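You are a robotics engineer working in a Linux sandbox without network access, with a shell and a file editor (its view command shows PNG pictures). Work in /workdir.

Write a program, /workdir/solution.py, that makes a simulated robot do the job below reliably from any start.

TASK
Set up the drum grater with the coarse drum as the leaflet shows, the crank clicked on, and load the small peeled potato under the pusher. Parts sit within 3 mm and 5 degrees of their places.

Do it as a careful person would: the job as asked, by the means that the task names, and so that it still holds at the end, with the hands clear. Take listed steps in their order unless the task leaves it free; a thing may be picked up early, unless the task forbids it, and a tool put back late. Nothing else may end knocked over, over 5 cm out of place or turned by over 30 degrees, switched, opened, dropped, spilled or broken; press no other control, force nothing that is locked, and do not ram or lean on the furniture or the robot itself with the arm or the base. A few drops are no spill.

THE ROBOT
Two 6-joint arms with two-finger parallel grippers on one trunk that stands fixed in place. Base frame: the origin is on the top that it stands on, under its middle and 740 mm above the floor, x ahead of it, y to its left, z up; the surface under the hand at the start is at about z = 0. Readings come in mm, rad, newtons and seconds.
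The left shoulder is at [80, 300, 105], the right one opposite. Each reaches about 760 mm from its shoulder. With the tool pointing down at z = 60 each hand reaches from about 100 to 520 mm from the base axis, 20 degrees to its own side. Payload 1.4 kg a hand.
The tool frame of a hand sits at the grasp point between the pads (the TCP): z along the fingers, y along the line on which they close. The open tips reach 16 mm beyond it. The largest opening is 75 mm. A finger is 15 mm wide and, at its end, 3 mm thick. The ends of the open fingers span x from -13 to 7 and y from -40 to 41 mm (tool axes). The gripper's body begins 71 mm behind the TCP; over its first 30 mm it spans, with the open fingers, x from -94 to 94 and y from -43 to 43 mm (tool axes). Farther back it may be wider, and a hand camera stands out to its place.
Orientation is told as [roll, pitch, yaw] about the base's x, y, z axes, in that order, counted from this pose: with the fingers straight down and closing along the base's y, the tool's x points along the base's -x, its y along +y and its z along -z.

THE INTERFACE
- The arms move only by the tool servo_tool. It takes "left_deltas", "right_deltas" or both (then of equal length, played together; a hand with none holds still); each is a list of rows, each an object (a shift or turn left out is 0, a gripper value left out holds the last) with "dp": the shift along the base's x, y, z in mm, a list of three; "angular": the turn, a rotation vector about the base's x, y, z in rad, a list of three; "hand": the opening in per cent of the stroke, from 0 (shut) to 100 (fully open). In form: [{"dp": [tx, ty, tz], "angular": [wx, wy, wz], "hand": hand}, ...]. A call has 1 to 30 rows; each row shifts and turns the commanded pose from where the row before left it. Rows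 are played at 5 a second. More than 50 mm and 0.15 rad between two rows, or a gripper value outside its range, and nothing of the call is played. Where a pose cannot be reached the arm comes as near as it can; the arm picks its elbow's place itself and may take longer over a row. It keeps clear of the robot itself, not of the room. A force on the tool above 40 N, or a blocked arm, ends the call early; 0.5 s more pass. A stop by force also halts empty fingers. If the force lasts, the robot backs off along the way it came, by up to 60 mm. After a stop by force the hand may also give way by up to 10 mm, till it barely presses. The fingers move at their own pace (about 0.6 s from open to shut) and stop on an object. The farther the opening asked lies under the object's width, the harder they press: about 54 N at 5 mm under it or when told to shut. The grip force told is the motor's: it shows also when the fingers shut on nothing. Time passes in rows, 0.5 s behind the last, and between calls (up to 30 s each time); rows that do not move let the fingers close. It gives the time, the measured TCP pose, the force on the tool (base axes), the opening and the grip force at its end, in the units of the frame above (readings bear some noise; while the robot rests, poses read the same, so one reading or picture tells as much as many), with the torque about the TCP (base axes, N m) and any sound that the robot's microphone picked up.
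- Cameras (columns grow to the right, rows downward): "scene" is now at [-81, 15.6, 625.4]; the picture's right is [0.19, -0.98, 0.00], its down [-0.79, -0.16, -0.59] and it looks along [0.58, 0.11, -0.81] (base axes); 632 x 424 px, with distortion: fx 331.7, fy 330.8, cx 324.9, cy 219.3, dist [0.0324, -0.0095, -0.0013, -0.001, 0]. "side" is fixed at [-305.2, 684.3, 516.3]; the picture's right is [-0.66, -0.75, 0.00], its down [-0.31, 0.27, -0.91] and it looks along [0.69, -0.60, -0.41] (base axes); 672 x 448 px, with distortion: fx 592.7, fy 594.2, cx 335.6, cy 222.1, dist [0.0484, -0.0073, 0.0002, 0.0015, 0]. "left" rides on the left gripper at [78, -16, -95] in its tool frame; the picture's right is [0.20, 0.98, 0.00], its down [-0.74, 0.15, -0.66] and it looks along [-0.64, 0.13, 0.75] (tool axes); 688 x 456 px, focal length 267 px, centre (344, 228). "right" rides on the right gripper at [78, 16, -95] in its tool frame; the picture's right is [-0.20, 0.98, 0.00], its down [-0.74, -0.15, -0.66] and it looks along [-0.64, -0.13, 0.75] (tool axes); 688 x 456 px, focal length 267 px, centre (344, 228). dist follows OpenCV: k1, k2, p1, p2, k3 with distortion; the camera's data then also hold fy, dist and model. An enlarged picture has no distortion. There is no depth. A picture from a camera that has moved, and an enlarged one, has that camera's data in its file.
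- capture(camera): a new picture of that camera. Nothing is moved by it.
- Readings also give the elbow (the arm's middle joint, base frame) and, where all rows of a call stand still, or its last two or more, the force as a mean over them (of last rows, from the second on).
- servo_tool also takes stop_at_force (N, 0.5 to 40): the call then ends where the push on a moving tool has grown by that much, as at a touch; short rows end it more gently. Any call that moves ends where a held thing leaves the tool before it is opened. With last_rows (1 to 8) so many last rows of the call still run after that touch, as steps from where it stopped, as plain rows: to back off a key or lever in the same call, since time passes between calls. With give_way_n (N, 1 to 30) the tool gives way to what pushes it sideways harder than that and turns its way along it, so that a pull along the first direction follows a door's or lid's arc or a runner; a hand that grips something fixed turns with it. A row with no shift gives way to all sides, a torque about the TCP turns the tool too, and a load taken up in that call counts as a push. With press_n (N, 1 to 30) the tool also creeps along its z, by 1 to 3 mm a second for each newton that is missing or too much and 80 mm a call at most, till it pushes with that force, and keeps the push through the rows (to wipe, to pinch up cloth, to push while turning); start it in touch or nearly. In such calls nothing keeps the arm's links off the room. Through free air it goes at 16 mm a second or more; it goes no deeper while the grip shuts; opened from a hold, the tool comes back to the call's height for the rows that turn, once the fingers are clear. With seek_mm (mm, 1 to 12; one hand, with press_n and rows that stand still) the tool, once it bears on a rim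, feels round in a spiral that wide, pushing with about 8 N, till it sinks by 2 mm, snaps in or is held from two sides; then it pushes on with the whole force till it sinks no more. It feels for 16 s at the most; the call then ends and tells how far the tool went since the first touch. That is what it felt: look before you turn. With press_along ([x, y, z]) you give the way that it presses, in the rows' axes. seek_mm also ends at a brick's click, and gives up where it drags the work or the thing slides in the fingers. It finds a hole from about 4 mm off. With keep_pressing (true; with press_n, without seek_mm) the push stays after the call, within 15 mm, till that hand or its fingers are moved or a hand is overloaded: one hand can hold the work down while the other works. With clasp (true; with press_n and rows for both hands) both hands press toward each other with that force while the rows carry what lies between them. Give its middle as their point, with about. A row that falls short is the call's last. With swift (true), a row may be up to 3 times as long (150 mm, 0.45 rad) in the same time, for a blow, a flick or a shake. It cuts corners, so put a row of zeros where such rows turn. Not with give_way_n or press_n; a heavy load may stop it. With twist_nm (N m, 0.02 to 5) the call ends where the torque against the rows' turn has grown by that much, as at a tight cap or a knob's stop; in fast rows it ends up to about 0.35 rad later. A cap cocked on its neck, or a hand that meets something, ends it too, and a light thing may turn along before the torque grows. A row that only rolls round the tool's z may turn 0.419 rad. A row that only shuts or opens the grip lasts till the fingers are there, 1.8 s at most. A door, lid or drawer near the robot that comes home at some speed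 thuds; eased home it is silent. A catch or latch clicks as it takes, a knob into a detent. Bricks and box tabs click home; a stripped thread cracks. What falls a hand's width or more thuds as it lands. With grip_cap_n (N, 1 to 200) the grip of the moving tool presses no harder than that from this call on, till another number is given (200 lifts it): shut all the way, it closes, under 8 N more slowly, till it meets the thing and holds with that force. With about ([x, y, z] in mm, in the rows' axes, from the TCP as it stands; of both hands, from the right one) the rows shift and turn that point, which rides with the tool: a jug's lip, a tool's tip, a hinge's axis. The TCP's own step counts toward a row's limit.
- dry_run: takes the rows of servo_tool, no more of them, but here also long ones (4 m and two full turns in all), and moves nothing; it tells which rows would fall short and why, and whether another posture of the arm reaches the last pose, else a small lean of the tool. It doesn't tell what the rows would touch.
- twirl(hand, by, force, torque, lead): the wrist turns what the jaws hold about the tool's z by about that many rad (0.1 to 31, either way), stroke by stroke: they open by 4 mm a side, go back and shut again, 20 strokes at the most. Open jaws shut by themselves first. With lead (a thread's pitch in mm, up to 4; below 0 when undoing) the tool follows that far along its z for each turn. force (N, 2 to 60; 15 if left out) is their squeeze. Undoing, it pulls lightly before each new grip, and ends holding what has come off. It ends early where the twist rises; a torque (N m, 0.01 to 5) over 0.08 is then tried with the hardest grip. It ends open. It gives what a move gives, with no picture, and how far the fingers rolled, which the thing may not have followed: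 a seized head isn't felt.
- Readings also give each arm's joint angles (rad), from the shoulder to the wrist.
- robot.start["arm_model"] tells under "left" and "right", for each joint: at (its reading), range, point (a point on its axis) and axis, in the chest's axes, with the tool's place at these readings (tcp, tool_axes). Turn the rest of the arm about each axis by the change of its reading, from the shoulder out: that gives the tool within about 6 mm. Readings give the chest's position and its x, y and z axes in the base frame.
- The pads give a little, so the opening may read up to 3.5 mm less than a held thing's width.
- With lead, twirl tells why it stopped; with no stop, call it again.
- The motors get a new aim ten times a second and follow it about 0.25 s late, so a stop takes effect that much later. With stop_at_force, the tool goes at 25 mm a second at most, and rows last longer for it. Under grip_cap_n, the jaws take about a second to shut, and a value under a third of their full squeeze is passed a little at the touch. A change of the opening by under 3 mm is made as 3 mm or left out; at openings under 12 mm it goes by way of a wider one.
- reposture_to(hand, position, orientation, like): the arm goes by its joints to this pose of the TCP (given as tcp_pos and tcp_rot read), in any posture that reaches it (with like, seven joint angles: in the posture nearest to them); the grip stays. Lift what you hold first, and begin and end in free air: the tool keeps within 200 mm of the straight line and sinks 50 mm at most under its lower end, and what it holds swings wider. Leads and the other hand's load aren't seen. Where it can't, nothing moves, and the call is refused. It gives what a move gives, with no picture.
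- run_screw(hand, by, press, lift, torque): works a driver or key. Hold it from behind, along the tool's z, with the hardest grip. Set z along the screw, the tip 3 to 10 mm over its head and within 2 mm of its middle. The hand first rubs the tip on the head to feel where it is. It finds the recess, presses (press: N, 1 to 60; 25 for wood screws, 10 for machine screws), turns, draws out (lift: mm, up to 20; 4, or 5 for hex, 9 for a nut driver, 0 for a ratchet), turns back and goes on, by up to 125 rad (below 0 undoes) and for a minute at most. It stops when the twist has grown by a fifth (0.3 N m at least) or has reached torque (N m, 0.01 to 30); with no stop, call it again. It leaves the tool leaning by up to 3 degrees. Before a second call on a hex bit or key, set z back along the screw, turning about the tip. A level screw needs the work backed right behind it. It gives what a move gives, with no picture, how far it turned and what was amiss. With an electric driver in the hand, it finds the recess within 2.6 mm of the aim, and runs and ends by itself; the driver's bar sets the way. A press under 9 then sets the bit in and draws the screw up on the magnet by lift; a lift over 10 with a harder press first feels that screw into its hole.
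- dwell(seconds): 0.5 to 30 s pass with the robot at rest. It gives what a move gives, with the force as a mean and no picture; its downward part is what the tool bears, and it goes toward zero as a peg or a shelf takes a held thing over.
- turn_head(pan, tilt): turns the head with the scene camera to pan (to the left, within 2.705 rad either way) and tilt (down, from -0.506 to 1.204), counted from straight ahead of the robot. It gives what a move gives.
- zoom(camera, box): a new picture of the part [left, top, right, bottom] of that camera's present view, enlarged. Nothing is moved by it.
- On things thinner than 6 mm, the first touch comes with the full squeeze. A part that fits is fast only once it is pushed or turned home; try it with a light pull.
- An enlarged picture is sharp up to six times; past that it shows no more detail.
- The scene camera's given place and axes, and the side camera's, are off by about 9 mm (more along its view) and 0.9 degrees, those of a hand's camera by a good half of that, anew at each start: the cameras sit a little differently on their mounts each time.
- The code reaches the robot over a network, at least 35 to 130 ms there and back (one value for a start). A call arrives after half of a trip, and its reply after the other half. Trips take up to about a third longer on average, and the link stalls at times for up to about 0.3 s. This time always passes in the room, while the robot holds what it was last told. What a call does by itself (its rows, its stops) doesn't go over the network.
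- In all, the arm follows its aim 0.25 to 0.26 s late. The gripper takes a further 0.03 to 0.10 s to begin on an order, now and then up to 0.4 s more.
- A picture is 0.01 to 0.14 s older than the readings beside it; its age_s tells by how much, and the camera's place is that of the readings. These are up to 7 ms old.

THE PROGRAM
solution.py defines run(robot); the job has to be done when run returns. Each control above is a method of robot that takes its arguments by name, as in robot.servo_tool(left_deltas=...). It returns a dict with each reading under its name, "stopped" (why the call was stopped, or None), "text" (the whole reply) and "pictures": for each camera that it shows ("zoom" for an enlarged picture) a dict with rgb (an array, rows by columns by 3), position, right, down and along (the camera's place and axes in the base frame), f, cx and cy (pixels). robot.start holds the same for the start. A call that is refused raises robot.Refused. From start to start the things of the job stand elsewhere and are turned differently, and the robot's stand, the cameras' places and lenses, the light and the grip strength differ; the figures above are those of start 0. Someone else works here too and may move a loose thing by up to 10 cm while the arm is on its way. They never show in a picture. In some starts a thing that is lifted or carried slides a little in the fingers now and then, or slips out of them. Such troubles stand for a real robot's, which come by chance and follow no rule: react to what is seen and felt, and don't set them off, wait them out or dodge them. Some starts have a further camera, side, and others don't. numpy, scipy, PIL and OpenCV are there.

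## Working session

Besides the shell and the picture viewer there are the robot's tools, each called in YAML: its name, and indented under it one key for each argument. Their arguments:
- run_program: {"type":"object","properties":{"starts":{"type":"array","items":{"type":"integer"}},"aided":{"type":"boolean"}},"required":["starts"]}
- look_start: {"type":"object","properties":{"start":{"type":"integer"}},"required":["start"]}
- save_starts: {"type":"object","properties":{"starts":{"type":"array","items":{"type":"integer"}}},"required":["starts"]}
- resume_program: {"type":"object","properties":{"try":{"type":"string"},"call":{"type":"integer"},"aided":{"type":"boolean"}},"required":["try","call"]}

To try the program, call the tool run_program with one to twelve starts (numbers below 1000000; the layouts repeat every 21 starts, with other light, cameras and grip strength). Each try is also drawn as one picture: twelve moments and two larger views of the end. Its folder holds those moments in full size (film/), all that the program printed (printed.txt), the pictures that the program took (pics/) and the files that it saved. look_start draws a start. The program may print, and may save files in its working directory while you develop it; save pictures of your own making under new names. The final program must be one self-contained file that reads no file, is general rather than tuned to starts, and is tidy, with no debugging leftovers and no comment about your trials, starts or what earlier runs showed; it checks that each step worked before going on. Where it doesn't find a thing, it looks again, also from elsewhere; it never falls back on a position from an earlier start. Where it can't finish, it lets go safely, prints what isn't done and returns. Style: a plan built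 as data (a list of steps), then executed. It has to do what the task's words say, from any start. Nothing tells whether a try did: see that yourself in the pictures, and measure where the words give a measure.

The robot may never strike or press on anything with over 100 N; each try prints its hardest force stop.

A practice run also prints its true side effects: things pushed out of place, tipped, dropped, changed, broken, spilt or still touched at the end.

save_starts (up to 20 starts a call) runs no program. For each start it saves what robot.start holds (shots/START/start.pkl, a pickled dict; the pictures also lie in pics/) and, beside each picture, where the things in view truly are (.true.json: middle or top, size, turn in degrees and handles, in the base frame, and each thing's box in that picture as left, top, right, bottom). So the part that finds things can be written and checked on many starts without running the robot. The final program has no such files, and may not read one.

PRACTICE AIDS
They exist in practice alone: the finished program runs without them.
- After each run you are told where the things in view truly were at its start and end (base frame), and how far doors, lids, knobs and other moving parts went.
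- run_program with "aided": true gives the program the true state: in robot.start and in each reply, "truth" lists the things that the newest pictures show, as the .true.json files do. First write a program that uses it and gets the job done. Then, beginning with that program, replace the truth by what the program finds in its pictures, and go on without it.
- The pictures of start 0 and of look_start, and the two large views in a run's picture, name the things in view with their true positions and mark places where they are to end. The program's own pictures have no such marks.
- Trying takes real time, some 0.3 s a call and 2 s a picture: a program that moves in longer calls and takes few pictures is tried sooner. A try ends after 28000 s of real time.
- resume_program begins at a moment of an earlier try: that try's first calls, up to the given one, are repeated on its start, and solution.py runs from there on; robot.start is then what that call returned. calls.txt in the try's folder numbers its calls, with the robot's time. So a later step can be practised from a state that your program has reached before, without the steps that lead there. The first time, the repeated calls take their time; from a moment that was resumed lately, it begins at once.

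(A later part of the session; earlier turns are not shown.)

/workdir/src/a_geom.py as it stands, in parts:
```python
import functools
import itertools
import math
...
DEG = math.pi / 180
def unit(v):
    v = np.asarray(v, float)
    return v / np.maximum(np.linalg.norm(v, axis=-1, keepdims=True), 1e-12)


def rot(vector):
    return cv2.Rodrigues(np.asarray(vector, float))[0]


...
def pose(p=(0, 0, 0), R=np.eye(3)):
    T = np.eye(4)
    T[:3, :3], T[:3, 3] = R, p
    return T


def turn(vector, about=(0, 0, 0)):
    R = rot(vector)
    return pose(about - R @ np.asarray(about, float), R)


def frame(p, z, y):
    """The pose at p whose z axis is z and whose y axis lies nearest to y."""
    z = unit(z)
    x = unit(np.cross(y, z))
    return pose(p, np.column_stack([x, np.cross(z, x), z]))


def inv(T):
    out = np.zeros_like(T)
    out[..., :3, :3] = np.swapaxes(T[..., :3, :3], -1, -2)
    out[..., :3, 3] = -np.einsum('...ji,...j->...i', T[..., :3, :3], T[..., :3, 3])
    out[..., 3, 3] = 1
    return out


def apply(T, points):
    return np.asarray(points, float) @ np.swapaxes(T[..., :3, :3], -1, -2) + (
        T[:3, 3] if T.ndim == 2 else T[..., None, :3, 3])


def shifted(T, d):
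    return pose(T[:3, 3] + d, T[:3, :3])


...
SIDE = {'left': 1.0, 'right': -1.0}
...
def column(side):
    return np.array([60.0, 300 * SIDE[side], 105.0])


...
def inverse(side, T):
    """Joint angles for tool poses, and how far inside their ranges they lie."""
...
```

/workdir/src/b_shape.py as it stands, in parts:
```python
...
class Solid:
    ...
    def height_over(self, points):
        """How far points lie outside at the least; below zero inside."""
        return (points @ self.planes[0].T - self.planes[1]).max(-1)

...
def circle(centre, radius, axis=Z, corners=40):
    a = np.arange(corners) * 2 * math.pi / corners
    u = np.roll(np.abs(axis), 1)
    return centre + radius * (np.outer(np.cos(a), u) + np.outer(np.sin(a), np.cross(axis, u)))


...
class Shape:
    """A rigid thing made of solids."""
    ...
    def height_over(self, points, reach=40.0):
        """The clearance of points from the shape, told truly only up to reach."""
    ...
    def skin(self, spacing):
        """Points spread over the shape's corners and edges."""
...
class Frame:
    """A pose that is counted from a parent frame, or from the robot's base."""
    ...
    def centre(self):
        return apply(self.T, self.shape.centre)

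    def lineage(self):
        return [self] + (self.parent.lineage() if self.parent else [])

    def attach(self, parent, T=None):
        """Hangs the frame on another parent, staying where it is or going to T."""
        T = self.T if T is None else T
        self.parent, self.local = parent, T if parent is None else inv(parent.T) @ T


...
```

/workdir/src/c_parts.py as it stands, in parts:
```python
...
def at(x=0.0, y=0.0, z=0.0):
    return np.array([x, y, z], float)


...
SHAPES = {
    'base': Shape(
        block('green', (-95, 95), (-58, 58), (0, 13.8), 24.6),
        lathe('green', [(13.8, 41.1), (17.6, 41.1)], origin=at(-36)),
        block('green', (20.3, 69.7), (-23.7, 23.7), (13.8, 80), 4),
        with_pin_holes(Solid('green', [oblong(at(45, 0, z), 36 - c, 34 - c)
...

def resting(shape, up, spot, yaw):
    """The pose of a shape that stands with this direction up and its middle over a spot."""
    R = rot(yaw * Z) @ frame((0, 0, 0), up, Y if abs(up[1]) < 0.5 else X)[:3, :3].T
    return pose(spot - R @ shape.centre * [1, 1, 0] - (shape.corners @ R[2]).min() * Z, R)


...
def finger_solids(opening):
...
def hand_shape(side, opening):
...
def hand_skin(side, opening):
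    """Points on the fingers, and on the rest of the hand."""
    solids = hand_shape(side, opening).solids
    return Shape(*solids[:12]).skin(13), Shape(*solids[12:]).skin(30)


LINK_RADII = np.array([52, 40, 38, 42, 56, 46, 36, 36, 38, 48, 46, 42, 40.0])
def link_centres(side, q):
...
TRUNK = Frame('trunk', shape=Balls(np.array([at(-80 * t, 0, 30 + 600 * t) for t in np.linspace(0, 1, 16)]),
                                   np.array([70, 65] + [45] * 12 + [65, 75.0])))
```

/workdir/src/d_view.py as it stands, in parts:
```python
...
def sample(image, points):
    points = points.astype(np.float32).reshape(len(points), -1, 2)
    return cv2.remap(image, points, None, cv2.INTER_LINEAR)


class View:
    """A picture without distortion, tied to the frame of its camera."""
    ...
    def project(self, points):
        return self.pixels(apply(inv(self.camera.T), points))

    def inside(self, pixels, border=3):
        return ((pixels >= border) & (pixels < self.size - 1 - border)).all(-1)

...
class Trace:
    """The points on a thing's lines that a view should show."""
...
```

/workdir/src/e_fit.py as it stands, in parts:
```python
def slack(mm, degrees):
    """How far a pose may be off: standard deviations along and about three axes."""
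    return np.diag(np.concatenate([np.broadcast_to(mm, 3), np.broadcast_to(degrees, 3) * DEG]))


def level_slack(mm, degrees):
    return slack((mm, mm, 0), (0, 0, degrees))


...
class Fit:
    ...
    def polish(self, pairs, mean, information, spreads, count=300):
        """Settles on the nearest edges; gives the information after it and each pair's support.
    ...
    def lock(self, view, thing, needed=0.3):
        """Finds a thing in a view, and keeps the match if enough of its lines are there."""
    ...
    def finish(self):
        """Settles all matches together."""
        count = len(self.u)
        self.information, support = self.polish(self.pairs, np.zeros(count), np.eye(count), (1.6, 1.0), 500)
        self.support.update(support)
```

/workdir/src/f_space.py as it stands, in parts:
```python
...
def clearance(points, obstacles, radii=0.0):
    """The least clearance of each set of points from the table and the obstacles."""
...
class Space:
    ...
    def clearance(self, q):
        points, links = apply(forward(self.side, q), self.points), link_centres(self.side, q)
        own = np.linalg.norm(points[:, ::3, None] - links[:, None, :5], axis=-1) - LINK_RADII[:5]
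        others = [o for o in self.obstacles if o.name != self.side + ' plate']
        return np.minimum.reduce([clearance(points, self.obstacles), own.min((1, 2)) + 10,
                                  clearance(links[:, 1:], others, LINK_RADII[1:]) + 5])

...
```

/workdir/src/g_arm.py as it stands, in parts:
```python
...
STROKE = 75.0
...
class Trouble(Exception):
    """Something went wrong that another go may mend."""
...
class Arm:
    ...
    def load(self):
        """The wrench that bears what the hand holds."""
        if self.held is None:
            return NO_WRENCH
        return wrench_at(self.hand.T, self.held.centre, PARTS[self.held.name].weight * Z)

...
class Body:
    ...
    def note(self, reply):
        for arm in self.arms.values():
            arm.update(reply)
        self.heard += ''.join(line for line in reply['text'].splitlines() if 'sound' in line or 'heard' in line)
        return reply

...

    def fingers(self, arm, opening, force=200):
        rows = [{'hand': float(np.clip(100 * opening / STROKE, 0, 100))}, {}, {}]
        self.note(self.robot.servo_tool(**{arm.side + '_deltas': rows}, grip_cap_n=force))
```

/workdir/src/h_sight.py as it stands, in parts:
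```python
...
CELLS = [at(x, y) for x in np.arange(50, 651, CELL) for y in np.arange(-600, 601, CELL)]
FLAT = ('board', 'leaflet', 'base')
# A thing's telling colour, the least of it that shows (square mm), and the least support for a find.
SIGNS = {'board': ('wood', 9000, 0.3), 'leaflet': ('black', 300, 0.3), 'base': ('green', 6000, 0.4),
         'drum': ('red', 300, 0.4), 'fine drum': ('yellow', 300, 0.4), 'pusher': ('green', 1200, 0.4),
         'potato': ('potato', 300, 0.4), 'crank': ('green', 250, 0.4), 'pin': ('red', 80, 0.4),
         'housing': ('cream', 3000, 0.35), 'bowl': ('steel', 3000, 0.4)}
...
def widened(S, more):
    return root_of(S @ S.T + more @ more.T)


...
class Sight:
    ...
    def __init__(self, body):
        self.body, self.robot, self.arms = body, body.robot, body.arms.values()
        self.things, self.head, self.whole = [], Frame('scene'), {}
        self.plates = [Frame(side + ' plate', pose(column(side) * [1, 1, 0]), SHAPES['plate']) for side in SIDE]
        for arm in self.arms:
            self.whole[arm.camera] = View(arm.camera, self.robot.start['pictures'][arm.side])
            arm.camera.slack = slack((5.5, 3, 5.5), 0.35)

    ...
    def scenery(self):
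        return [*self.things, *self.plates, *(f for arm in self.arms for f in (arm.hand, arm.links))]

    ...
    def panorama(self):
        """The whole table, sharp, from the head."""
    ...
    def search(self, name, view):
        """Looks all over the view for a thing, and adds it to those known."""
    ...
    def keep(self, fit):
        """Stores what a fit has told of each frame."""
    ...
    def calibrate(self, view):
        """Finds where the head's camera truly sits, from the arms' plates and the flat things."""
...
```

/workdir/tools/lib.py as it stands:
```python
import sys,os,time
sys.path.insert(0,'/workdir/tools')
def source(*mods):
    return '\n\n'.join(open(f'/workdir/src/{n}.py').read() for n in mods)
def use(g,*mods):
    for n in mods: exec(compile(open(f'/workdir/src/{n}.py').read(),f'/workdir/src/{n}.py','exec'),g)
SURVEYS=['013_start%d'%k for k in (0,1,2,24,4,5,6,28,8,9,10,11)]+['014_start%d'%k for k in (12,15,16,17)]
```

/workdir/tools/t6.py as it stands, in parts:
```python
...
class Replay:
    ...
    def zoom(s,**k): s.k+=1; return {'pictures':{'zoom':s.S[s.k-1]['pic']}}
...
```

```bash
cd /workdir && python - <<'EOF'
s=open('src/h_sight.py').read()
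import re
s=re.sub(r".*# DEV\n","",s)
s+='''
    def survey(self):
        """Finds again, in a new panorama, all that has been lost or moved; gives the parts not found."""
        view = self.view = self.panorama()
        for thing in [t for t in self.things if t.parent is None or t.parent.shape in SHAPES.values()]:
            if thing.name not in FLAT[:2] and not self.confirm(thing, view):
                self.forget(thing)
        for name in FLAT + PARTS:
            if name == PARTS[0] and np.abs(self.head.slack).max() > 5:
                self.calibrate(view)
            known = sum(t.name == name for t in self.things)
            for _ in range(known, 1 + (name in FLAT[:2])):
                if not self.search(name, view):
                    break
        return [name for name in ('base',) + PARTS if all(t.name != name for t in self.things)]

    def confirm(self, thing, view):
        """Whether a thing is about where it is taken to be, or too much hidden to tell."""
        trace = Trace(view, thing, self.scenery())
        if len(trace) < 0.4 * trace.unhidden or thing.name == 'potato' and thing.parent:
            return True
        more = level_slack(3, 2) if thing.name in FLAT else slack((3, 3, 1.5), 3)
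        fit = Fit({thing: widened(thing.slack, more)}, self.scenery())
        if fit.lock(view, thing, SIGNS[thing.name][2]):
            self.keep(fit)
        return bool(fit.pairs)

    def forget(self, thing):
        self.things.remove(thing)
        for child in self.things:
            if child.parent is thing:
                child.attach(None)

    def is_bare(self, spot, radius):
        """Whether the last panorama shows nothing but table or board round a spot."""
        pixels = self.view.project(np.vstack([circle(spot, r, Z, 90) for r in np.arange(4, radius, 2.0)]))
        slope = np.hypot(*(sample(s, pixels) for s in self.view.slopes)).max(-1)
        return self.view.inside(pixels).all() and (slope > 6).mean() < 0.004

    def close_up(self, camera, things):
        """An enlarged picture of as much of the things as a camera sees, or None."""
        whole, margin = self.whole[camera], 9 if camera is self.head else 28
        pixels = np.vstack([Trace(whole, thing, self.scenery(), 120).pixels for thing in things])
        if len(pixels) < 16:
            return None
        low, high = pixels.min(0) - margin, pixels.max(0) + margin
        size = np.clip(((high - low) / whole.size).max(), 1 / 6, 1) * whole.size
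        corner = np.clip((low + high - size) / 2, 0, whole.size - size)
        box = np.concatenate([corner, corner + size]).astype(int).tolist()
        return View(camera, self.robot.zoom(camera=camera.name, box=box)['pictures']['zoom'], whole.white)

    def look(self, things, cameras, around=()):
        """Takes pictures of things and mends all poses by them; things around them help where they show."""
        views = [view for view in (self.close_up(camera, things) for camera in cameras) if view]
        frames = dict.fromkeys(f for thing in [*things, *around, *cameras] for f in thing.lineage())
        for f in frames:
            if f.shape in SHAPES.values():
                f.slack = widened(f.slack, level_slack(0.7, 0.4) if f.name in FLAT else slack(0.5, 0.5))
        fit = Fit({f: f.slack for f in frames}, self.scenery())
        for thing in sorted([*things, *around], key=lambda t: -t.shape.radius):
            for view in views:
                fit.lock(view, thing, 0.33)
        fit.finish()
        self.keep(fit)
        return fit

    def calibrate_hands(self):
        """Finds where the hands' cameras truly sit, from the fingers at a few openings."""
        fits = {arm: Fit({arm.camera: arm.camera.slack}, []) for arm in self.arms}
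        for opening in (STROKE, 40, 12):
            self.body.fingers(self.arms, opening)
            for arm, fit in fits.items():
                fingers = Frame('fingers', shape=Shape(*finger_solids(round(arm.opening, 1))), parent=arm.hand)
                fit.lock(self.close_up(arm.camera, [fingers]), fingers)
        for fit in fits.values():
            fit.finish()
            self.keep(fit)

    def turns_out_otherwise(self, thing, fit):
        """Whether the pictures of a look fit a thing better the other way round; if so, it is turned."""
        views = [view for view, seen in fit.pairs if seen is thing]
        if thing.name not in LOOK_ALIKE or not views:
            return False
        start, results = thing.local, []
        for change in (np.eye(4), LOOK_ALIKE[thing.name]):
            thing.local = start @ change
            trial = Fit({thing: slack(2, 1.5)}, self.scenery())
            _, support = trial.polish([(view, thing) for view in views], trial.u, trial.information, (3, 1.6, 1))
            results.append((np.mean(list(support.values())), thing.local))
        better = results[1][0] > results[0][0] + 0.025
        thing.local = results[1][1] if better else start
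        return better
'''
s=s.replace("FLAT = ('board', 'leaflet', 'base')\n","""FLAT = ('board', 'leaflet', 'base')
PARTS = ('drum', 'fine drum', 'pusher', 'potato', 'crank', 'pin', 'housing', 'bowl')
LOOK_ALIKE = {'housing': turn(math.pi * Z), 'pusher': turn(math.pi / 2 * Z)}
""")
s=s.replace("self.things, self.head, self.whole = [], Frame('scene'), {}","self.things, self.head, self.whole, self.view = [], Frame('scene'), {}, None")
s=s.replace("self.body, self.robot, self.arms = body, body.robot, body.arms.values()","self.body, self.robot, self.arms = body, body.robot, list(body.arms.values())")
open('src/h_sight.py','w').write(s)

s=open('src/g_arm.py').read()
s=s.replace("PARTS[self.held.name].weight * Z","WEIGHTS[self.held.name] * Z")
a=s.index("    def fingers(")
s=s[:a]+'''    def fingers(self, arms, opening, force=200):
        rows = [{'hand': float(np.clip(100 * opening / STROKE, 0, 100))}, {}, {}]
        self.note(self.robot.servo_tool(**{arm.side + '_deltas': rows for arm in arms}, grip_cap_n=force))
'''
open('src/g_arm.py','w').write(s)

s=open('src/c_parts.py').read()
s=s.replace("\n\ndef resting(","""
WEIGHTS = {'base': 0.0, 'bowl': 0.6, 'housing': 1.5, 'pin': 0.2, 'drum': 0.9, 'crank': 0.3, 'potato': 0.45, 'pusher': 0.6}


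def resting(""")
open('src/c_parts.py','w').write(s)
s=open('src/a_geom.py').read()
s=s.replace("import functools\n","import collections\nimport functools\n")
s=s.replace("""def shifted(T, d):
    return pose(T[:3, 3] + d, T[:3, :3])
""","""def shifted(T, d):
    return pose(d) @ T
""")
open('src/a_geom.py','w').write(s)
EOF
cat > src/i_grasp.py <<'EOF'
# ----------------------------------------------------------------------------
# Choosing how to hold a part
# ----------------------------------------------------------------------------

# Where a part ends on another, the way it goes there, how long that way is from the first touch,
# how far short of home the fingers let go, and the hardest push (N).
Seat = collections.namedtuple('Seat', 'on local way depth short push')
SEATS = {
    'bowl': Seat('base', pose(at(-36, 0, 13.8)), -Z, 5, 0, 3),
    'housing': Seat('base', pose(at(45, 0, 80)), -Z, 24, 0, 14),
    'pin': Seat('housing', pose(at(0, -41.4, 12.1), rot(math.pi / 2 * Z)), Y, 57, 0, 7),
    'drum': Seat('housing', pose(at(-50.3, 0, 62)), X, 99, 12, 6),
    'crank': Seat('housing', pose(at(41, 0, 62)), -X, 16, 0, 4),
    'potato': Seat('housing', pose(at(0, 0, 109)), -Z, 68, 58, 2),
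    'pusher': Seat('housing', pose(at(0, 0, 129.5)), -Z, 27, 0, 3),
}


def spins(axis, step, span=360):
    return np.array([turn(a * DEG * axis) for a in range(0, span, step)])


def round_pinches(point, axis, width, depths, step=30):
    return [(point, T[:3, :3] @ np.roll(axis, 1), width, depths) for T in spins(axis, step, 180)]


# Turns that leave a part as it is.
TURNS = {'bowl': spins(Z, 15), 'pin': spins(X, 10), 'drum': spins(X, 10), 'pusher': spins(Z, 180),
         'potato': np.concatenate([spins(X, 15), turn(math.pi * Z) @ spins(X, 15)])}
# Where a part can be pinched: the point, the line of closing, the width, and how far toward the tips it lies.
PINCHES = {
    'base': [(at(45, 0, 66), X, 49.4, (-4,)), (at(45, 0, 66), Y, 47.4, (-4,))],
    'bowl': [(at(48, 0, 36), unit((1, 0, -0.14)), 2, (0,))],
    'housing': [(at(z=z), across, width, (-4, 3)) for z in (110, 125, 140) for across, width in ((X, 58), (Y, 54))]
    + [(at(x, 0, 62), Y, 63.4, (0,)) for x in (-22, 0, 22)],
    'pin': [(at(7), Y, 18, (3, 7))],
    'drum': [(at(4), Y, 59, (1, 5)), (at(45), Y, 52.6, (3,))],
    'crank': round_pinches(at(10), X, 22, (5, 8)) + round_pinches(at(42, 0, -52), X, 21.8, (5, 8)),
    'potato': [(at(), Y, 42, (6,))],
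    'pusher': round_pinches(at(z=69), Z, 29.6, (0, 4), 15)
    + [(at(z=26), X, 49.2, (2,)), (at(z=26), Y, 45.4, (2,))],
}
BACK, LIFT, STAND_OFF, REGRASP = 50.0, 45.0, 18.0, 9.0
Grip = collections.namedtuple('Grip', 'local point width opening cost')


def hand_gap(side, opening, G, shape):
    """How clear a hand at G stays of a shape."""
    points = np.concatenate(hand_skin(side, opening))
    return min(shape.height_over(apply(G, points), 12).min(),
               hand_shape(side, opening).height_over(apply(inv(G), shape.skin(6)), 12).min())


@functools.lru_cache(maxsize=None)
def grips(name, side):
    """The ways in which a hand can close on a part, as poses in the part's frame."""
    shape, found = SHAPES[name], []
    for point, across, width, depths in PINCHES[name]:
        opening, first = int(min(STROKE, width + 26)), unit(np.cross(across, (0.6, 0.8, 0) if across[2] ** 2 > 0.5 else Z))
        for T, sign, depth in itertools.product(spins(across, 10), (1, -1), depths):
            G = frame(point, T[:3, :3] @ first, sign * across) @ pose(at(1.5, 0, -depth))
            if hand_gap(side, int(width + 3), G, shape) > -0.6 and all(
                    hand_gap(side, opening, G @ pose(-back * Z), shape) > 4 for back in (-3, 20, 40)):
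                found.append(Grip(G, point, width, opening, 0.1 * max(depth, 0)))
    return found


def prospects(side, name, ways, poses, travel, obstacles, strict=1.0):
    """The cost of each way to hold a part at each of its poses, where it also has to travel straight."""
    H = poses[:, None] @ np.array([way.local for way in ways])
    stops = np.array([H, H @ pose(-BACK * Z), shifted(H, travel)])
    q, room = inverse(side, stops)
    room = room.min(0)
    lever = poses[:, None, :3, :3] @ np.array([SHAPES[name].centre - way.point for way in ways])[..., None]
    twist = WEIGHTS[name] * np.abs((np.cross(lever[..., 0], Z) * H[..., :3, 1]).sum(-1))
    cost = np.where(room > 0.07 * strict, 0.15 / np.maximum(room, 0.01) + twist / 40, np.inf)
    cost += np.array([way.cost for way in ways]) + np.maximum(0, -H[..., 2, 0])
    openings = np.array([way.opening for way in ways])
    others = [o for o in obstacles if o.name != side + ' plate']
    for opening in np.unique(openings):
        fingers, rest = hand_skin(side, int(opening))
        for k, points, least in ((0, rest, 9), (0, fingers, 2), (0, None, 8), (1, rest, 9), (1, fingers, 3),
                                 (2, rest, 9), (2, None, 8)):
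            open_ = np.isfinite(cost) & (openings == opening)
            if open_.any():
                clear = (clearance(link_centres(side, q[k][open_])[:, 1:], others, LINK_RADII[1:]) if points is None
                         else clearance(apply(stops[k][open_], points), obstacles))
                cost[open_] += np.where(clear > least * strict, 0.5 * least / np.maximum(clear, 0.1), np.inf)
    return cost


def variants(name, T):
    return T @ TURNS.get(name, np.eye(4)[None])


def goals(name, parent_pose):
    """The poses at which a part may be let go on its seat, their costs, and the way back from them."""
    seat = SEATS[name]
    way = parent_pose[:3, :3] @ seat.way
    T = shifted(parent_pose @ seat.local, -seat.short * way)
    back = -(seat.depth - seat.short + STAND_OFF) * way
    if name == 'crank':
        angles = np.arange(-110, 111, 10) * DEG
        return np.array([T @ turn(a * X) for a in angles]), np.abs(angles), back
    return variants(name, T), np.zeros(len(variants(name, T))), back


def choose(thing, parent_pose, obstacles, spots):
    """The arm and grip for the first leg of a part's way to its seat, and where that leg ends if not there.

    Where no grip suits both ends, the part is set down on the way, twice at the most.
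    """
    name, ways = thing.name, {side: grips(thing.name, side) for side in SIDE}
    starts, (ends, extra, back) = variants(name, thing.T), goals(name, parent_pose)
    first = {s: prospects(s, name, ways[s], starts, LIFT * Z, obstacles[s]) for s in SIDE}
    last = {s: (prospects(s, name, ways[s], ends, back, obstacles[s]) + extra[:, None]).min(0) for s in SIDE}
    onward, via = dict(last), {}
    if min((first[s] + last[s]).min() for s in SIDE) > 2 * REGRASP:
        rests = np.array([variants(name, resting(thing.shape, up, spot, yaw * DEG))[::3] for spot in spots()
                          for up in STEADY[name] for yaw in range(0, 360, 20 if name != 'bowl' else 360)])
        between = {s: prospects(s, name, ways[s], rests.reshape(-1, 4, 4), LIFT * Z, obstacles[s])
                   .reshape(*rests.shape[:2], -1) for s in SIDE if len(rests)}
        for _ in range(2 if between else 0):
            after = np.min([(between[s] + onward[s]).min((1, 2)) for s in SIDE], 0) + REGRASP
            via = {s: (between[s] + after[:, None, None]).reshape(-1, len(ways[s])) for s in SIDE}
            onward = {s: np.minimum(last[s], via[s].min(0)) for s in SIDE}
    side = min(SIDE, key=lambda s: (first[s] + onward[s]).min())
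    total = first[side] + onward[side]
    if not np.isfinite(total.min()):
        raise Trouble('no hand can bring the %s to its place' % name)
    start, k = np.unravel_index(total.argmin(), total.shape)
    rest = None if last[side][k] <= onward[side][k] else rests.reshape(-1, 4, 4)[via[side][:, k].argmin()]
    LOG.append((first[side].min(), first[side][start, k], onward[side][k]))  # DEV
    return side, ways[side][k], starts[start], rest
EOF
python - <<'EOF'
s=open('/workdir/src/i_grasp.py').read()
s=s.replace("BACK, LIFT,","""# The directions that may point up when a part is set down.
STEADY = {'bowl': [Z], 'housing': [Z, X], 'pin': [at(-0.1, 0, 1)], 'drum': [X], 'crank': [Y, -Y], 'potato': [Z],
          'pusher': [Z]}
LOG = []  # DEV
BACK, LIFT,""",1)
open('/workdir/src/i_grasp.py','w').write(s)
EOF
cat > tools/t8.py <<'EOF'
from lib import *
import pickle
use(globals(),'a_geom','b_shape','c_parts','d_view','e_fit','f_space','g_arm','h_sight','i_grasp')
def world(n):
    th=[Frame(k,T,SHAPES[k]) for k,T in pickle.load(open('/workdir/view/things_%s.pkl'%n,'rb'))]
    fixed=[TRUNK]+[Frame(s+' plate',pose(column(s)*[1,1,0]),SHAPES['plate']) for s in SIDE]
    return th,fixed
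def describe(side,H):
    q,room=inverse(side,H)
    return 'z%s x%s room %.2f'%(np.round(H[:3,2],1),np.round(H[:3,0],1),room)
if __name__=='__main__':
  n=sys.argv[1]
  for bx in map(float,sys.argv[2:]):
    th,fixed=world(n); get=lambda k:[t for t in th if t.name==k][0]
    y=np.mean([t.T[1,3] for t in th if t.name=='board'])
    get('base').local=pose((bx,y,0),rot(-Z*math.pi/2)); print('base',bx,round(y))
    for name,seat in SEATS.items():
        thing=get(name); P=get(seat.on).T; t0=time.time(); line=''
        for leg in range(4):
            obs={s:[t for t in th if t is not thing]+fixed for s in SIDE}
            try: side,g,start,rest=choose(thing,P,obs,lambda:[at(*thing.centre[:2],np.round(apply(thing.T,thing.shape.corners)[:,2].min(),-1)),at(120,150),at(120,-150)])
            except Trouble as e: line+=str(e); break
            line+=' %s %s w%d %s cost %s'%(side,np.round(g.point),g.width,describe(side,start@g.local),np.round(LOG[-1],1))
            if rest is None:
                ends,extra,back=goals(name,P); c=prospects(side,name,[g],ends,back,obs[side])[:,0]+extra
                line+='\n        -> '+describe(side,ends[c.argmin()]@g.local)+' extra %.1f'%extra[c.argmin()]; break
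            thing.local=rest; line+='\n        rest at %s'%np.round(thing.centre)
        thing.local=P@seat.local
        print('  ',name,line,'%.1fs'%(time.time()-t0))
EOF
OMP_NUM_THREADS=1 python tools/t8.py 0 290
```

```text
base 290.0 32
   bowl  left [48.  0. 36.] w2 z[ 0.2  0.  -1. ] x[-0.2  1.   0. ] room 0.71 cost [0.9 0.9 0.9]
        -> z[ 0.1 -0.1 -1. ] x[0.7 0.7 0. ] room 0.66 extra 0.0 0.2s
   housing  right [  0.   0. 125.] w54 z[ 0.4  0.5 -0.8] x[-0.5 -0.6 -0.6] room 0.88 cost [1.1 1.4 1.7]
        -> z[-0.   0.6 -0.8] x[ 0.  -0.8 -0.6] room 0.52 extra 0.0 3.4s
   pin no hand can bring the pin to its place 2.9s
   drum  left [4. 0. 0.] w59 z[ 0.1 -0.6 -0.8] x[-0.1 -0.8  0.6] room 0.64 cost [1.3 2.3 2.2]
        -> z[ 0.7 -0.6 -0.4] x[-0.6 -0.8  0.3] room 0.17 extra 0.0 1.3s
   crank no hand can bring the crank to its place 6.2s
   potato  left [0. 0. 0.] w42 z[-0.   0.5 -0.9] x[-0.  -0.9 -0.5] room 0.45 cost [1.7 2.5 2.8]
        -> z[ 0.2 -0.5 -0.8] x[ 0.1  0.9 -0.5] room 0.34 extra 0.0 0.5s
   pusher  right [ 0.  0. 69.] w29 z[ 0.6  0.7 -0.3] x[-0.2 -0.3 -0.9] room 0.23 cost [1.3 3.1 2. ]
        -> z[ 0.7  0.7 -0.3] x[-0.2 -0.2 -0.9] room 1.04 extra 0.0 3.4s
```

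```bash
cd /workdir && python - <<'EOF'
s=open('src/i_grasp.py').read()
s=s.replace("pose(at(1.5, 0, -depth))","pose(at(1.5 - 0.3 * depth, 0, -depth))")
s=s.replace("""'crank': round_pinches(at(10), X, 22, (5, 8)) + round_pinches(at(42, 0, -52), X, 21.8, (5, 8)),""","""'crank': round_pinches(at(44, 0, -52), X, 21.8, (5, 8), 15),""")
s=s.replace("Y, 57, 0, 7)","Y, 57, 14, 7)").replace("'pin': [(at(7), Y, 18, (3, 7))]","'pin': [(at(9), Y, 18, (4, 7))]")
s=s.replace(" + np.maximum(0, -H[..., 2, 0])","")
s=s.replace("""        fingers, rest = hand_skin(side, int(opening))
""","""        fingers, rest = hand_skin(side, int(opening))
        fingers = fingers - 1.5 * Z
""")
open('src/i_grasp.py','w').write(s)
EOF
export OMP_NUM_THREADS=1; python tools/t8.py 0 250 300 > /tmp/o1 & python tools/t8.py 10 250 300; wait; cat /tmp/o1
```

```text
base 250.0 27
   bowl  left [48.  0. 36.] w2 z[ 0.5 -0.1 -0.9] x[-0.9 -0.1 -0.5] room 0.98 cost [0.7 0.7 0.8]
        -> z[ 0.1 -0.5 -0.9] x[-0.5  0.7 -0.5] room 0.85 extra 0.0 0.2s
   housing  left [  0.   0. 125.] w54 z[-0.  -0.9 -0.5] x[ 0.   0.5 -0.9] room 0.64 cost [0.9 0.9 0.8]
        -> z[ 0.  -0.9 -0.5] x[-0.   0.5 -0.9] room 0.76 extra 0.0 3.6s
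   pin  right [9. 0. 0.] w18 z[ 0.5 -0.2 -0.8] x[0.9 0.  0.5] room 0.13 cost [1.7 3.2 2.6]
        -> z[ 0.2  0.8 -0.6] x[ 1.  -0.1  0.1] room 0.22 extra 0.0 0.6s
   drum  left [4. 0. 0.] w59 z[ 0.  -0.5 -0.9] x[-0.   0.9 -0.5] room 0.43 cost [1.3 2.3 2. ]
        -> z[ 0.7 -0.5 -0.4] x[ 0.4  0.9 -0.3] room 0.51 extra 0.0 1.4s
   crank  right [ 44.   0. -52.] w21 z[ 0.   0.6 -0.8] x[0.  0.8 0.6] room 0.51 cost [1.9 2.4 3.8]
        -> z[-0.   0.6 -0.8] x[0.  0.8 0.6] room 0.20 extra 1.6 5.7s
   potato  left [0. 0. 0.] w42 z[ 0.2  0.  -1. ] x[-1.  -0.  -0.2] room 0.53 cost [ 1.5  1.5 13.8]
        rest at [120. 150.  21.] right [0. 0. 0.] w42 z[-0.1  0.6 -0.8] x[ 0.1 -0.8 -0.6] room 1.12 cost [1.4 1.4 1.7]
        -> z[ 0.2  0.6 -0.7] x[ 0.2 -0.8 -0.6] room 0.54 extra 0.0 3.3s
   pusher  right [ 0.  0. 69.] w29 z[ 0.8  0.4 -0.5] x[-0.4 -0.2 -0.9] room 0.70 cost [1.2 1.2 1.2]
        -> z[ 0.4  0.8 -0.5] x[-0.2 -0.4 -0.9] room 0.88 extra 0.0 4.3s
base 300.0 27
   bowl  left [48.  0. 36.] w2 z[ 0.5 -0.1 -0.9] x[-0.9 -0.1 -0.5] room 0.98 cost [0.7 0.7 0.8]
        -> z[ 0.3 -0.4 -0.9] x[-0.7  0.6 -0.5] room 0.91 extra 0.0 0.1s
   housing  right [  0.   0. 125.] w58 z[ 0.9 -0.  -0.5] x[-0.5  0.  -0.9] room 0.82 cost [0.7 0.7 0.9]
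        -> z[ 0.9  0.  -0.5] x[-0.5 -0.  -0.9] room 0.48 extra 0.0 0.1s
   pin  left [9. 0. 0.] w18 z[ 0.7  0.  -0.7] x[ 0.7 -0.   0.7] room 0.34 cost [1.8 2.1 1.9]
        -> z[ 0.3 -0.8 -0.5] x[0.9 0.3 0.2] room 0.27 extra 0.0 0.4s
   drum  left [4. 0. 0.] w59 z[ 0.  -0.5 -0.9] x[-0.   0.9 -0.5] room 0.43 cost [1.3 2.3 2. ]
        -> z[ 0.7 -0.5 -0.4] x[ 0.4  0.9 -0.3] room 0.54 extra 0.0 0.5s
   crank  right [ 44.   0. -52.] w21 z[ 0.   0.5 -0.9] x[0.  0.9 0.5] room 0.57 cost [1.9 2.1 3.8]
        -> z[-0.   0.5 -0.9] x[0.  0.9 0.5] room 0.20 extra 1.6 1.5s
   potato  left [0. 0. 0.] w42 z[ 0.2  0.  -1. ] x[-1.  -0.  -0.2] room 0.53 cost [ 1.5  1.5 13.6]
        rest at [120. 150.  21.] right [0. 0. 0.] w42 z[-0.1  0.6 -0.8] x[ 0.1 -0.8 -0.6] room 1.12 cost [1.4 1.4 1.8]
        -> z[ 0.2  0.6 -0.7] x[ 0.2 -0.8 -0.6] room 0.52 extra 0.0 3.2s
   pusher  right [ 0.  0. 69.] w29 z[ 0.8  0.4 -0.5] x[-0.4 -0.2 -0.9] room 0.70 cost [1.2 1.2 1.1]
        -> z[ 0.4  0.8 -0.5] x[-0.2 -0.4 -0.9] room 0.91 extra 0.0 0.1s
base 250.0 32
   bowl  left [48.  0. 36.] w2 z[ 0.5  0.  -0.8] x[-0.8 -0.3 -0.5] room 0.90 cost [0.7 0.7 0.8]
        -> z[ 0.1 -0.5 -0.9] x[-0.5  0.7 -0.5] room 0.85 extra 0.0 0.2s
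   housing  right [  0.   0. 125.] w54 z[ 0.5  0.6 -0.6] x[-0.4 -0.5 -0.8] room 0.90 cost [0.8 0.8 0.8]
        -> z[-0.   0.8 -0.6] x[ 0.  -0.6 -0.8] room 0.77 extra 0.0 3.6s
   pin  left [9. 0. 0.] w18 z[ 0.5  0.1 -0.8] x[0.8 0.1 0.6] room 0.36 cost [2.1 2.3 2.6]
        -> z[ 0.2 -0.6 -0.8] x[1.  0.1 0.1] room 0.24 extra 0.0 0.6s
   drum  left [4. 0. 0.] w59 z[ 0.1 -0.5 -0.9] x[ 0.1  0.9 -0.5] room 0.43 cost [1.3 2.3 2. ]
        -> z[ 0.7 -0.5 -0.4] x[ 0.4  0.9 -0.3] room 0.50 extra 0.0 1.3s
   crank  right [ 44.   0. -52.] w21 z[ 0.3 -0.3 -0.9] x[-0.   0.9 -0.4] room 0.48 cost [ 2.3  2.3 18.1]
        rest at [ 314. -275.   21.] right [ 44.   0. -52.] w21 z[-0.2 -0.4 -0.9] x[-0.3 -0.8  0.5] room 0.35 cost [1.8 2.6 4.1]
        -> z[-0.   0.5 -0.9] x[0.  0.9 0.5] room 0.11 extra 1.6 10.9s
   potato  left [0. 0. 0.] w42 z[-0.   0.5 -0.9] x[-0.  -0.9 -0.5] room 0.45 cost [1.7 2.  2.2]
        -> z[ 0.2 -0.5 -0.8] x[ 0.1  0.9 -0.5] room 0.35 extra 0.0 0.6s
   pusher  right [ 0.  0. 69.] w29 z[ 0.7  0.5 -0.5] x[-0.4 -0.3 -0.9] room 0.59 cost [1.3 1.3 1.2]
        -> z[ 0.8  0.4 -0.5] x[-0.4 -0.2 -0.9] room 0.77 extra 0.0 4.3s
base 300.0 32
   bowl  left [48.  0. 36.] w2 z[ 0.5  0.  -0.8] x[-0.8 -0.3 -0.5] room 0.90 cost [0.7 0.7 0.8]
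        -> z[ 0.3 -0.4 -0.9] x[-0.7  0.6 -0.5] room 0.91 extra 0.0 0.1s
   housing  right [  0.   0. 125.] w54 z[ 0.5  0.6 -0.6] x[-0.4 -0.5 -0.8] room 0.90 cost [0.8 0.8 0.9]
        -> z[-0.   0.8 -0.6] x[ 0.  -0.6 -0.8] room 0.71 extra 0.0 0.1s
   pin  left [9. 0. 0.] w18 z[ 0.5  0.1 -0.8] x[0.8 0.1 0.6] room 0.36 cost [2.  2.3 2.6]
        -> z[ 0.2 -0.9 -0.5] x[1.  0.2 0.1] room 0.18 extra 0.0 0.4s
   drum  left [4. 0. 0.] w59 z[ 0.1 -0.5 -0.9] x[ 0.1  0.9 -0.5] room 0.43 cost [1.3 2.3 2. ]
        -> z[ 0.7 -0.5 -0.4] x[ 0.4  0.9 -0.3] room 0.52 extra 0.0 0.4s
   crank  right [ 44.   0. -52.] w21 z[ 0.3 -0.3 -0.9] x[-0.   0.9 -0.4] room 0.48 cost [ 2.3  2.3 17.7]
        rest at [ 314. -275.   21.] right [ 44.   0. -52.] w21 z[-0.1 -0.3 -1. ] x[-0.3 -0.9  0.3] room 0.46 cost [1.8 2.1 4.2]
        -> z[-0.   0.3 -1. ] x[-0.   1.   0.3] room 0.11 extra 1.6 6.9s
   potato  left [0. 0. 0.] w42 z[-0.   0.5 -0.9] x[-0.  -0.9 -0.5] room 0.45 cost [1.7 2.  2.4]
        -> z[ 0.2 -0.5 -0.8] x[ 0.1  0.9 -0.5] room 0.33 extra 0.0 0.4s
   pusher  right [ 0.  0. 69.] w29 z[ 0.7  0.5 -0.5] x[-0.4 -0.3 -0.9] room 0.59 cost [1.3 1.3 1.2]
        -> z[ 0.8  0.4 -0.5] x[-0.4 -0.2 -0.9] room 0.86 extra 0.0 0.1s
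```

```bash
cd /workdir && cat > tools/t9.py <<'EOF'
exec(open('/workdir/tools/t8.py').read().split("if __name__")[0])
th,fixed=world(sys.argv[1]); get=lambda k:[t for t in th if t.name==k][0]
y=np.mean([t.T[1,3] for t in th if t.name=='board'])
get('base').local=pose((280,y,0),rot(-Z*math.pi/2))
for name,seat in SEATS.items():
    if name==sys.argv[2]: break
    get(name).local=get(seat.on).T@seat.local
thing=get(name); obs=[t for t in th if t is not thing]+fixed; side='right'
W=grips(name,side); ends,extra,back=goals(name,get(seat.on).T)
a=prospects(side,name,W,variants(name,thing.T),LIFT*Z,obs); b=prospects(side,name,W,ends,back,obs)
print(len(W),np.round(thing.T,2))
for k,g in enumerate(W):
    H=thing.T@g.local
    if H[2,2]<-0.72 and abs(H[0,2])<0.3 and g.cost>0.7: print(describe(side,H),np.round([a[:,k].min(),b[:,k].min()],1),np.round(extra[np.isfinite(b[:,k])].min(initial=9),1))
EOF
cd tools; OMP_NUM_THREADS=1 python t9.py 0 crank
```

```text
1103 [[ 1.2000e-01  1.0000e-02 -9.9000e-01  2.8506e+02]
 [-9.9000e-01 -1.0000e-02 -1.2000e-01 -2.5033e+02]
 [-1.0000e-02  1.0000e+00  1.0000e-02  2.1740e+01]
 [ 0.0000e+00  0.0000e+00  0.0000e+00  1.0000e+00]]
z[-0.3  0.6 -0.8] x[-0.1 -0.8 -0.6] room 0.13 [inf  2.] 1.7
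z[-0.3  0.6 -0.8] x[0.1 0.8 0.6] room 0.18 [inf 2.2] 1.7
z[-0.3  0.4 -0.8] x[-0.  -0.9 -0.5] room 0.20 [inf 2.3] 1.9
z[-0.3  0.4 -0.8] x[0.  0.9 0.5] room 0.23 [inf 2.4] 1.7
z[-0.3  0.3 -0.9] x[ 0.  -1.  -0.3] room 0.25 [inf 3.6] 1.9
z[-0.3  0.3 -0.9] x[-0.   1.   0.3] room 0.27 [inf 3.2] 1.9
z[-0.3  0.1 -1. ] x[ 0.1 -1.  -0.1] room 0.29 [inf inf] 9.0
z[-0.3  0.1 -1. ] x[-0.1  1.   0.1] room 0.29 [inf inf] 9.0
z[-0.3 -0.1 -1. ] x[-0.1  1.  -0. ] room 0.31 [inf inf] 9.0
z[-0.2 -0.2 -0.9] x[-0.2  1.  -0.2] room 0.31 [inf inf] 9.0
z[-0.2 -0.4 -0.9] x[-0.2  0.9 -0.4] room 0.29 [inf inf] 9.0
z[-0.2 -0.5 -0.8] x[-0.2  0.8 -0.5] room 0.26 [inf inf] 9.0
z[-0.1 -0.7 -0.7] x[-0.3  0.7 -0.6] room 0.21 [inf inf] 9.0
z[-0.1  0.6 -0.8] x[ 0.1 -0.8 -0.6] room 0.10 [inf 1.8] 1.4
z[-0.1  0.6 -0.8] x[-0.1  0.8  0.6] room 0.41 [inf 2.2] 1.4
z[-0.1  0.5 -0.9] x[ 0.1 -0.9 -0.5] room 0.24 [inf inf] 9.0
z[-0.1  0.5 -0.9] x[-0.1  0.9  0.5] room 0.49 [inf 2.4] 1.6
z[-0.   0.3 -1. ] x[ 0.1 -0.9 -0.3] room 0.37 [inf inf] 9.0
z[-0.   0.3 -1. ] x[-0.1  0.9  0.3] room 0.54 [inf 3.1] 1.6
z[-0.   0.1 -1. ] x[-0.1  1.   0.1] room 0.58 [inf inf] 9.0
z[-0. -0. -1.] x[-0.1  1.  -0. ] room 0.60 [inf inf] 9.0
z[ 0.  -0.2 -1. ] x[-0.1  1.  -0.2] room 0.59 [inf inf] 9.0
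z[ 0.  -0.4 -0.9] x[-0.1  0.9 -0.4] room 0.48 [inf inf] 9.0
z[ 0.1 -0.5 -0.8] x[-0.1  0.8 -0.5] room 0.35 [inf inf] 9.0
z[ 0.1  0.6 -0.8] x[ 0.3 -0.8 -0.6] room 0.00 [inf 1.7] 1.0
z[ 0.1  0.6 -0.8] x[-0.3  0.8  0.6] room 0.63 [inf 2.1] 1.0
z[ 0.2  0.5 -0.9] x[ 0.2 -0.9 -0.5] room 0.18 [inf inf] 9.0
z[ 0.2  0.5 -0.9] x[-0.2  0.9  0.5] room 0.74 [inf 2.4] 1.2
z[ 0.2  0.3 -0.9] x[-0.2  0.9  0.3] room 0.81 [inf  3.] 1.2
z[ 0.2  0.2 -1. ] x[-0.2  1.   0.1] room 0.76 [inf inf] 9.0
z[ 0.3  0.  -1. ] x[-0.1  1.  -0. ] room 0.72 [inf inf] 9.0
z[ 0.3 -0.2 -0.9] x[-0.1  1.  -0.2] room 0.61 [inf inf] 9.0
z[ 0.3 -0.3 -0.9] x[-0.   0.9 -0.4] room 0.48 [2.3 inf] 9.0
```

```bash
cd /workdir && cat >> tools/t9.py <<'EOF'
print()
for k,g in enumerate(W):
    H=thing.T@g.local
    if abs(H[0,2]+0.1)<0.05 and abs(H[1,2]-0.46)<0.05 and H[2,2]<0 and H[1,0]<0 and g.cost>0.7:
        for e in (ends[-3],thing.T):
            H=e@g.local; print(describe(side,H),inverse(side,H)[0].round(2),inverse(side,H@pose(-BACK*Z))[1],inverse(side,shifted(H,back))[1])
            f,r=hand_skin(side,g.opening)
            print([(o.name,round(float(clearance(apply(H,f)[None],[o])[0]),1),round(float(clearance(apply(H,r)[None],[o])[0]),1)) for o in obs if o.name in('housing','pusher','drum','board','pin')])
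EOF
cd tools; OMP_NUM_THREADS=1 python t9.py 0 crank | tail -4
```

```text
z[-0.   0.5 -0.9] x[-0.  -0.9 -0.5] room 0.37 [ 0.54  0.1   1.62  1.16  0.4  -0.98] 0.16567639017123215 0.33375099868649594
[('board', 45.0, 45.0), ('board', 45.0, 45.0), ('drum', 31.5, 45.0), ('pusher', 45.0, 45.0), ('pin', 45.0, 45.0), ('housing', 23.9, 6.0)]
z[-0.1  0.5 -0.9] x[ 0.1 -0.9 -0.5] room 0.24 [-0.1   0.17  2.03  1.06  0.47 -1.82] 0.15863882955525255 0.11574699930885801
[('board', 3.3, 45.0), ('board', 13.3, 45.0), ('drum', 13.3, 45.0), ('pusher', -3.9, 11.1), ('pin', 13.3, 45.0), ('housing', 13.3, 45.0)]
```

```bash
cd /workdir && python - <<'EOF'
s=open('src/i_grasp.py').read()
s=s.replace("opening, first = int(min(STROKE, width + 26)),","opening, first = int(min(STROKE, width + SPARE.get(name, 20))),")
s=s.replace("LOG = []  # DEV\n","SPARE = {'bowl': 26, 'base': 26, 'pin': 16, 'crank': 14}    # how much wider than the part the fingers open\nLOG = []  # DEV\n")
s=s.replace("((0, rest, 9), (0, fingers, 2), (0, None, 8), (1, rest, 9), (1, fingers, 3),\n                                 (2, rest, 9), (2, None, 8))","((0, rest, 6), (0, fingers, 2), (0, None, 8), (1, rest, 6), (1, fingers, 3),\n                                 (2, rest, 6), (2, None, 8))")
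s=s.replace("0.5 * least / np.maximum(clear, 0.1)","0.8 * least / np.maximum(clear, 0.1)")
s=s.replace("""    return variants(name, T), np.zeros""","""    if name == 'potato':
        angles = np.arange(-90, 90, 30) * DEG
        return (np.concatenate([variants(name, T @ turn(a * Z)) for a in angles]),
                np.repeat(np.abs(angles), len(TURNS[name])), back)
    return variants(name, T), np.zeros""")
s=s.replace("'potato': [(at(), Y, 42, (6,))],","'potato': [(at(), Y, 42, (6,)), (at(), X, 46, (6,))],")
open('src/i_grasp.py','w').write(s)
s=open('tools/t8.py').read()
s=s.replace("""  n=sys.argv[1]
  for bx in map(float,sys.argv[2:]):""","""  for n,bx in itertools.product(sys.argv[1].split(','),map(float,sys.argv[2:])):""")
s=s.replace("; print('base',bx,round(y))","; short=[]")
s=s.replace("        print('  ',name,line,'%.1fs'%(time.time()-t0))","""        if os.environ.get('V'): print('  ',name,line,'%.1fs'%(time.time()-t0))
    print(n,bx,round(y),' '.join(short),flush=True)""")
s=s.replace("            except Trouble as e: line+=str(e); break\n","            except Trouble as e: line+=str(e); short.append(name+' NONE'); break\n            short.append(('%s '%name[:3] if leg==0 else '>')+side[0]+('%.1f'%(LOG[-1][1]+LOG[-1][2]) if rest is None else '%.1f'%LOG[-1][1]))\n")
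s=s.replace("        thing=get(name); P","        if not any(t.name==name for t in th): continue\n        thing=get(name); P")
open('tools/t8.py','w').write(s)
EOF
export OMP_NUM_THREADS=1; python tools/t8.py 0,1,2,24,4,5,6,28 230 275 320 > /tmp/o1 & python tools/t8.py 8,9,10,11,12,15,16,17 230 275 320; wait; cat /tmp/o1
```

```text
8 230.0 -136 bow l1.8 hou r4.8 >l2.4 pin r1.8 >l5.4 dru l4.3 cra r6.7 pot r4.5 pus r2.9
8 275.0 -136 bow l1.9 hou l2.1 >r2.1 pin r1.8 >l4.5 dru l3.9 cra r6.2 pot r4.1 pus r2.8
8 320.0 -136 bow l1.8 hou l2.6 >r1.9 pin r1.8 >l4.3 dru l3.7 cra r6.1 pot r3.6 pus r2.7
9 230.0 26 bow l1.9 hou l2.0 pin r2.2 >r5.3 dru l4.8 cra r6.0 pot l4.5 pus r2.7
9 275.0 26 bow l1.9 hou l2.0 pin l4.9 dru l4.8 cra r5.9 pot l4.3 pus r2.7
9 320.0 26 bow l1.9 hou r1.9 pin l5.0 dru l4.8 cra r5.8 pot l3.7 pus r2.7
10 230.0 27 bow l1.9 hou l2.0 pin r2.3 >r5.3 dru l4.8 cra r6.2 pot l4.8 pus r2.7
10 275.0 27 bow l1.9 hou l2.0 pin l4.5 dru l4.8 cra r6.1 pot l4.6 pus r2.7
10 320.0 27 bow l1.9 hou r1.9 pin l4.5 dru l4.7 cra r6.0 pot l4.0 pus r2.7
11 230.0 27 bow l1.8 hou r1.9 pin r2.2 >r5.4 dru l4.8 cra r7.1 pot l4.6 pus r2.8
11 275.0 27 bow l1.9 hou r2.0 pin l4.7 dru l4.8 cra r6.7 pot r4.4 pus r2.8
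11 320.0 27 bow l1.9 hou r2.0 pin l4.8 dru l4.7 cra r6.5 pot l3.8 pus r2.8
12 230.0 -133 bow l1.8 hou r3.3 >l2.4 pin r2.4 >r4.8 dru l4.3 cra r7.0 pot l4.4 pus r4.7
12 275.0 -133 bow l1.9 hou r3.5 >l2.5 pin r2.4 >l4.5 dru l3.9 cra r6.5 pot r4.1 pus r4.5
12 320.0 -133 bow l1.9 hou l2.5 >r2.6 pin r2.4 >l4.3 dru l3.8 cra r6.4 pot r3.6 pus r3.3
15 230.0 -127 bow l1.8 hou r3.6 >l2.2 pin r2.6 >r4.7 dru l4.3 cra r6.6 pot l4.5 pus r2.9
15 275.0 -127 bow l1.9 hou l2.1 >r2.1 pin r2.2 >l4.5 dru l3.9 cra r6.2 pot r4.2 pus r2.8
15 320.0 -127 bow l1.9 hou r3.9 >r2.6 pin r2.2 >l4.3 dru l3.8 cra r6.1 pot r3.7 pus r2.7
16 230.0 -129 bow l1.9 hou l1.9 pin r2.6 >r4.8 dru l4.3 cra r6.6 pot r4.3 pus r1.4 >r3.3
16 275.0 -129 bow l1.9 hou l1.9 pin r2.2 >l4.5 dru l3.9 cra r6.2 pot r4.0 pus r4.6
16 320.0 -129 bow l1.9 hou r1.9 pin r2.2 >l4.3 dru l3.7 cra r6.1 pot r3.5 pus r1.6 >r3.2
17 230.0 22 bow l1.9 hou l2.0 pin r2.4 >r5.1 dru l4.8 cra r6.4 pot l4.5 pus r2.7
17 275.0 22 bow l1.9 hou l2.0 pin l4.7 dru l4.8 cra r6.0 pot l4.4 pus r2.7
17 320.0 22 bow l1.9 hou r1.9 pin l4.8 dru l4.8 cra r6.0 pot l3.7 pus r2.7
0 230.0 32 bow l1.9 hou r1.9 pin r2.1 >r5.4 dru l4.8 cra r2.4 >r5.8 pot l4.6 pus r2.9
0 275.0 32 bow l1.9 hou r1.9 pin l4.8 dru l4.8 cra r7.1 pot l4.4 pus r2.8
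0 320.0 32 bow l1.9 hou r2.0 pin l5.1 dru l4.8 cra r7.0 pot l3.8 pus r2.8
1 230.0 -126 bow l1.8 hou l2.1 pin r2.3 >r4.8 dru l4.3 cra r6.9 pot r4.5 pus r3.0
1 275.0 -126 bow l1.9 hou r2.0 pin r2.1 >l4.5 dru l3.9 cra r6.5 pot r4.0 pus r2.8
1 320.0 -126 bow l1.8 hou r1.9 pin r2.1 >l4.3 dru l3.7 cra r6.4 pot r3.5 pus r2.8
2 230.0 22 bow l1.9 hou l2.0 pin r5.0 dru l5.5 cra r6.3 pot l4.6 pus r2.8
2 275.0 22 bow l1.9 hou l2.0 pin r5.4 dru l5.5 cra r6.1 pot l4.4 pus r2.8
2 320.0 22 bow l1.9 hou l1.9 pin r6.1 dru l5.4 cra r6.1 pot l3.8 pus r2.8
24 230.0 -125 bow l1.9 hou l2.0 pin r1.8 >l5.5 dru l4.3 cra r6.7 pot l4.1 pus r3.0
24 275.0 -125 bow l1.9 hou r2.0 pin r1.8 >l4.5 dru l3.9 cra r6.3 pot r3.9 pus r2.9
24 320.0 -125 bow l1.8 hou r1.9 pin r1.8 >l4.3 dru l3.8 cra r6.1 pot r3.4 pus r2.9
4 230.0 27 bow l1.9 hou r0.9 >l2.0 pin r2.5 >r5.3 dru l4.8 cra r6.1 pot l4.5 pus r3.0
4 275.0 27 bow l1.9 hou r0.9 >l2.0 pin l4.8 dru l4.8 cra r6.1 pot l4.3 pus r2.9
4 320.0 27 bow l1.9 hou r0.9 >l2.0 pin l5.0 dru l4.7 cra r6.0 pot l3.7 pus r2.9
5 230.0 -129 bow l1.8 hou r1.0 >l1.8 pin r2.1 >r4.8 dru l4.4 cra r6.6 pot r4.2
5 275.0 -129 bow l1.9 hou r1.0 >l1.8 pin r2.2 >l4.5 dru l4.0 cra r6.2 pot r3.9
5 320.0 -129 bow l1.8 hou r1.0 >r2.0 pin r2.2 >l4.3 dru l3.8 cra r6.1 pot r3.4
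6 230.0 -136 bow l1.8 hou r3.3 >l1.9 pin r2.0 >r4.9 dru l4.3 cra r6.8 pot l4.6 pus r3.1
6 275.0 -136 bow l1.8 hou r3.3 >r1.9 pin r1.8 >l4.5 dru l3.9 cra r6.3 pot l4.5 pus r3.0
6 320.0 -136 bow l1.8 housing NONE pin r1.8 >l4.3 dru l3.7 cra r6.2 pot l4.4 pus r3.0
28 230.0 -139 bow l1.8 hou r2.7 >l2.1 pin r2.0 >r4.9 dru l4.3 cra r7.3 pot l4.5 pus r3.4
28 275.0 -139 bow l1.8 hou r3.5 >r2.0 pin r1.9 >l4.5 dru l3.9 cra r6.8 pot l4.4 pus r3.1
28 320.0 -139 bow l1.8 hou r0.9 >r5.4 pin r1.9 >l4.3 dru l3.7 cra r6.7 pot l4.3 pus r2.9
```

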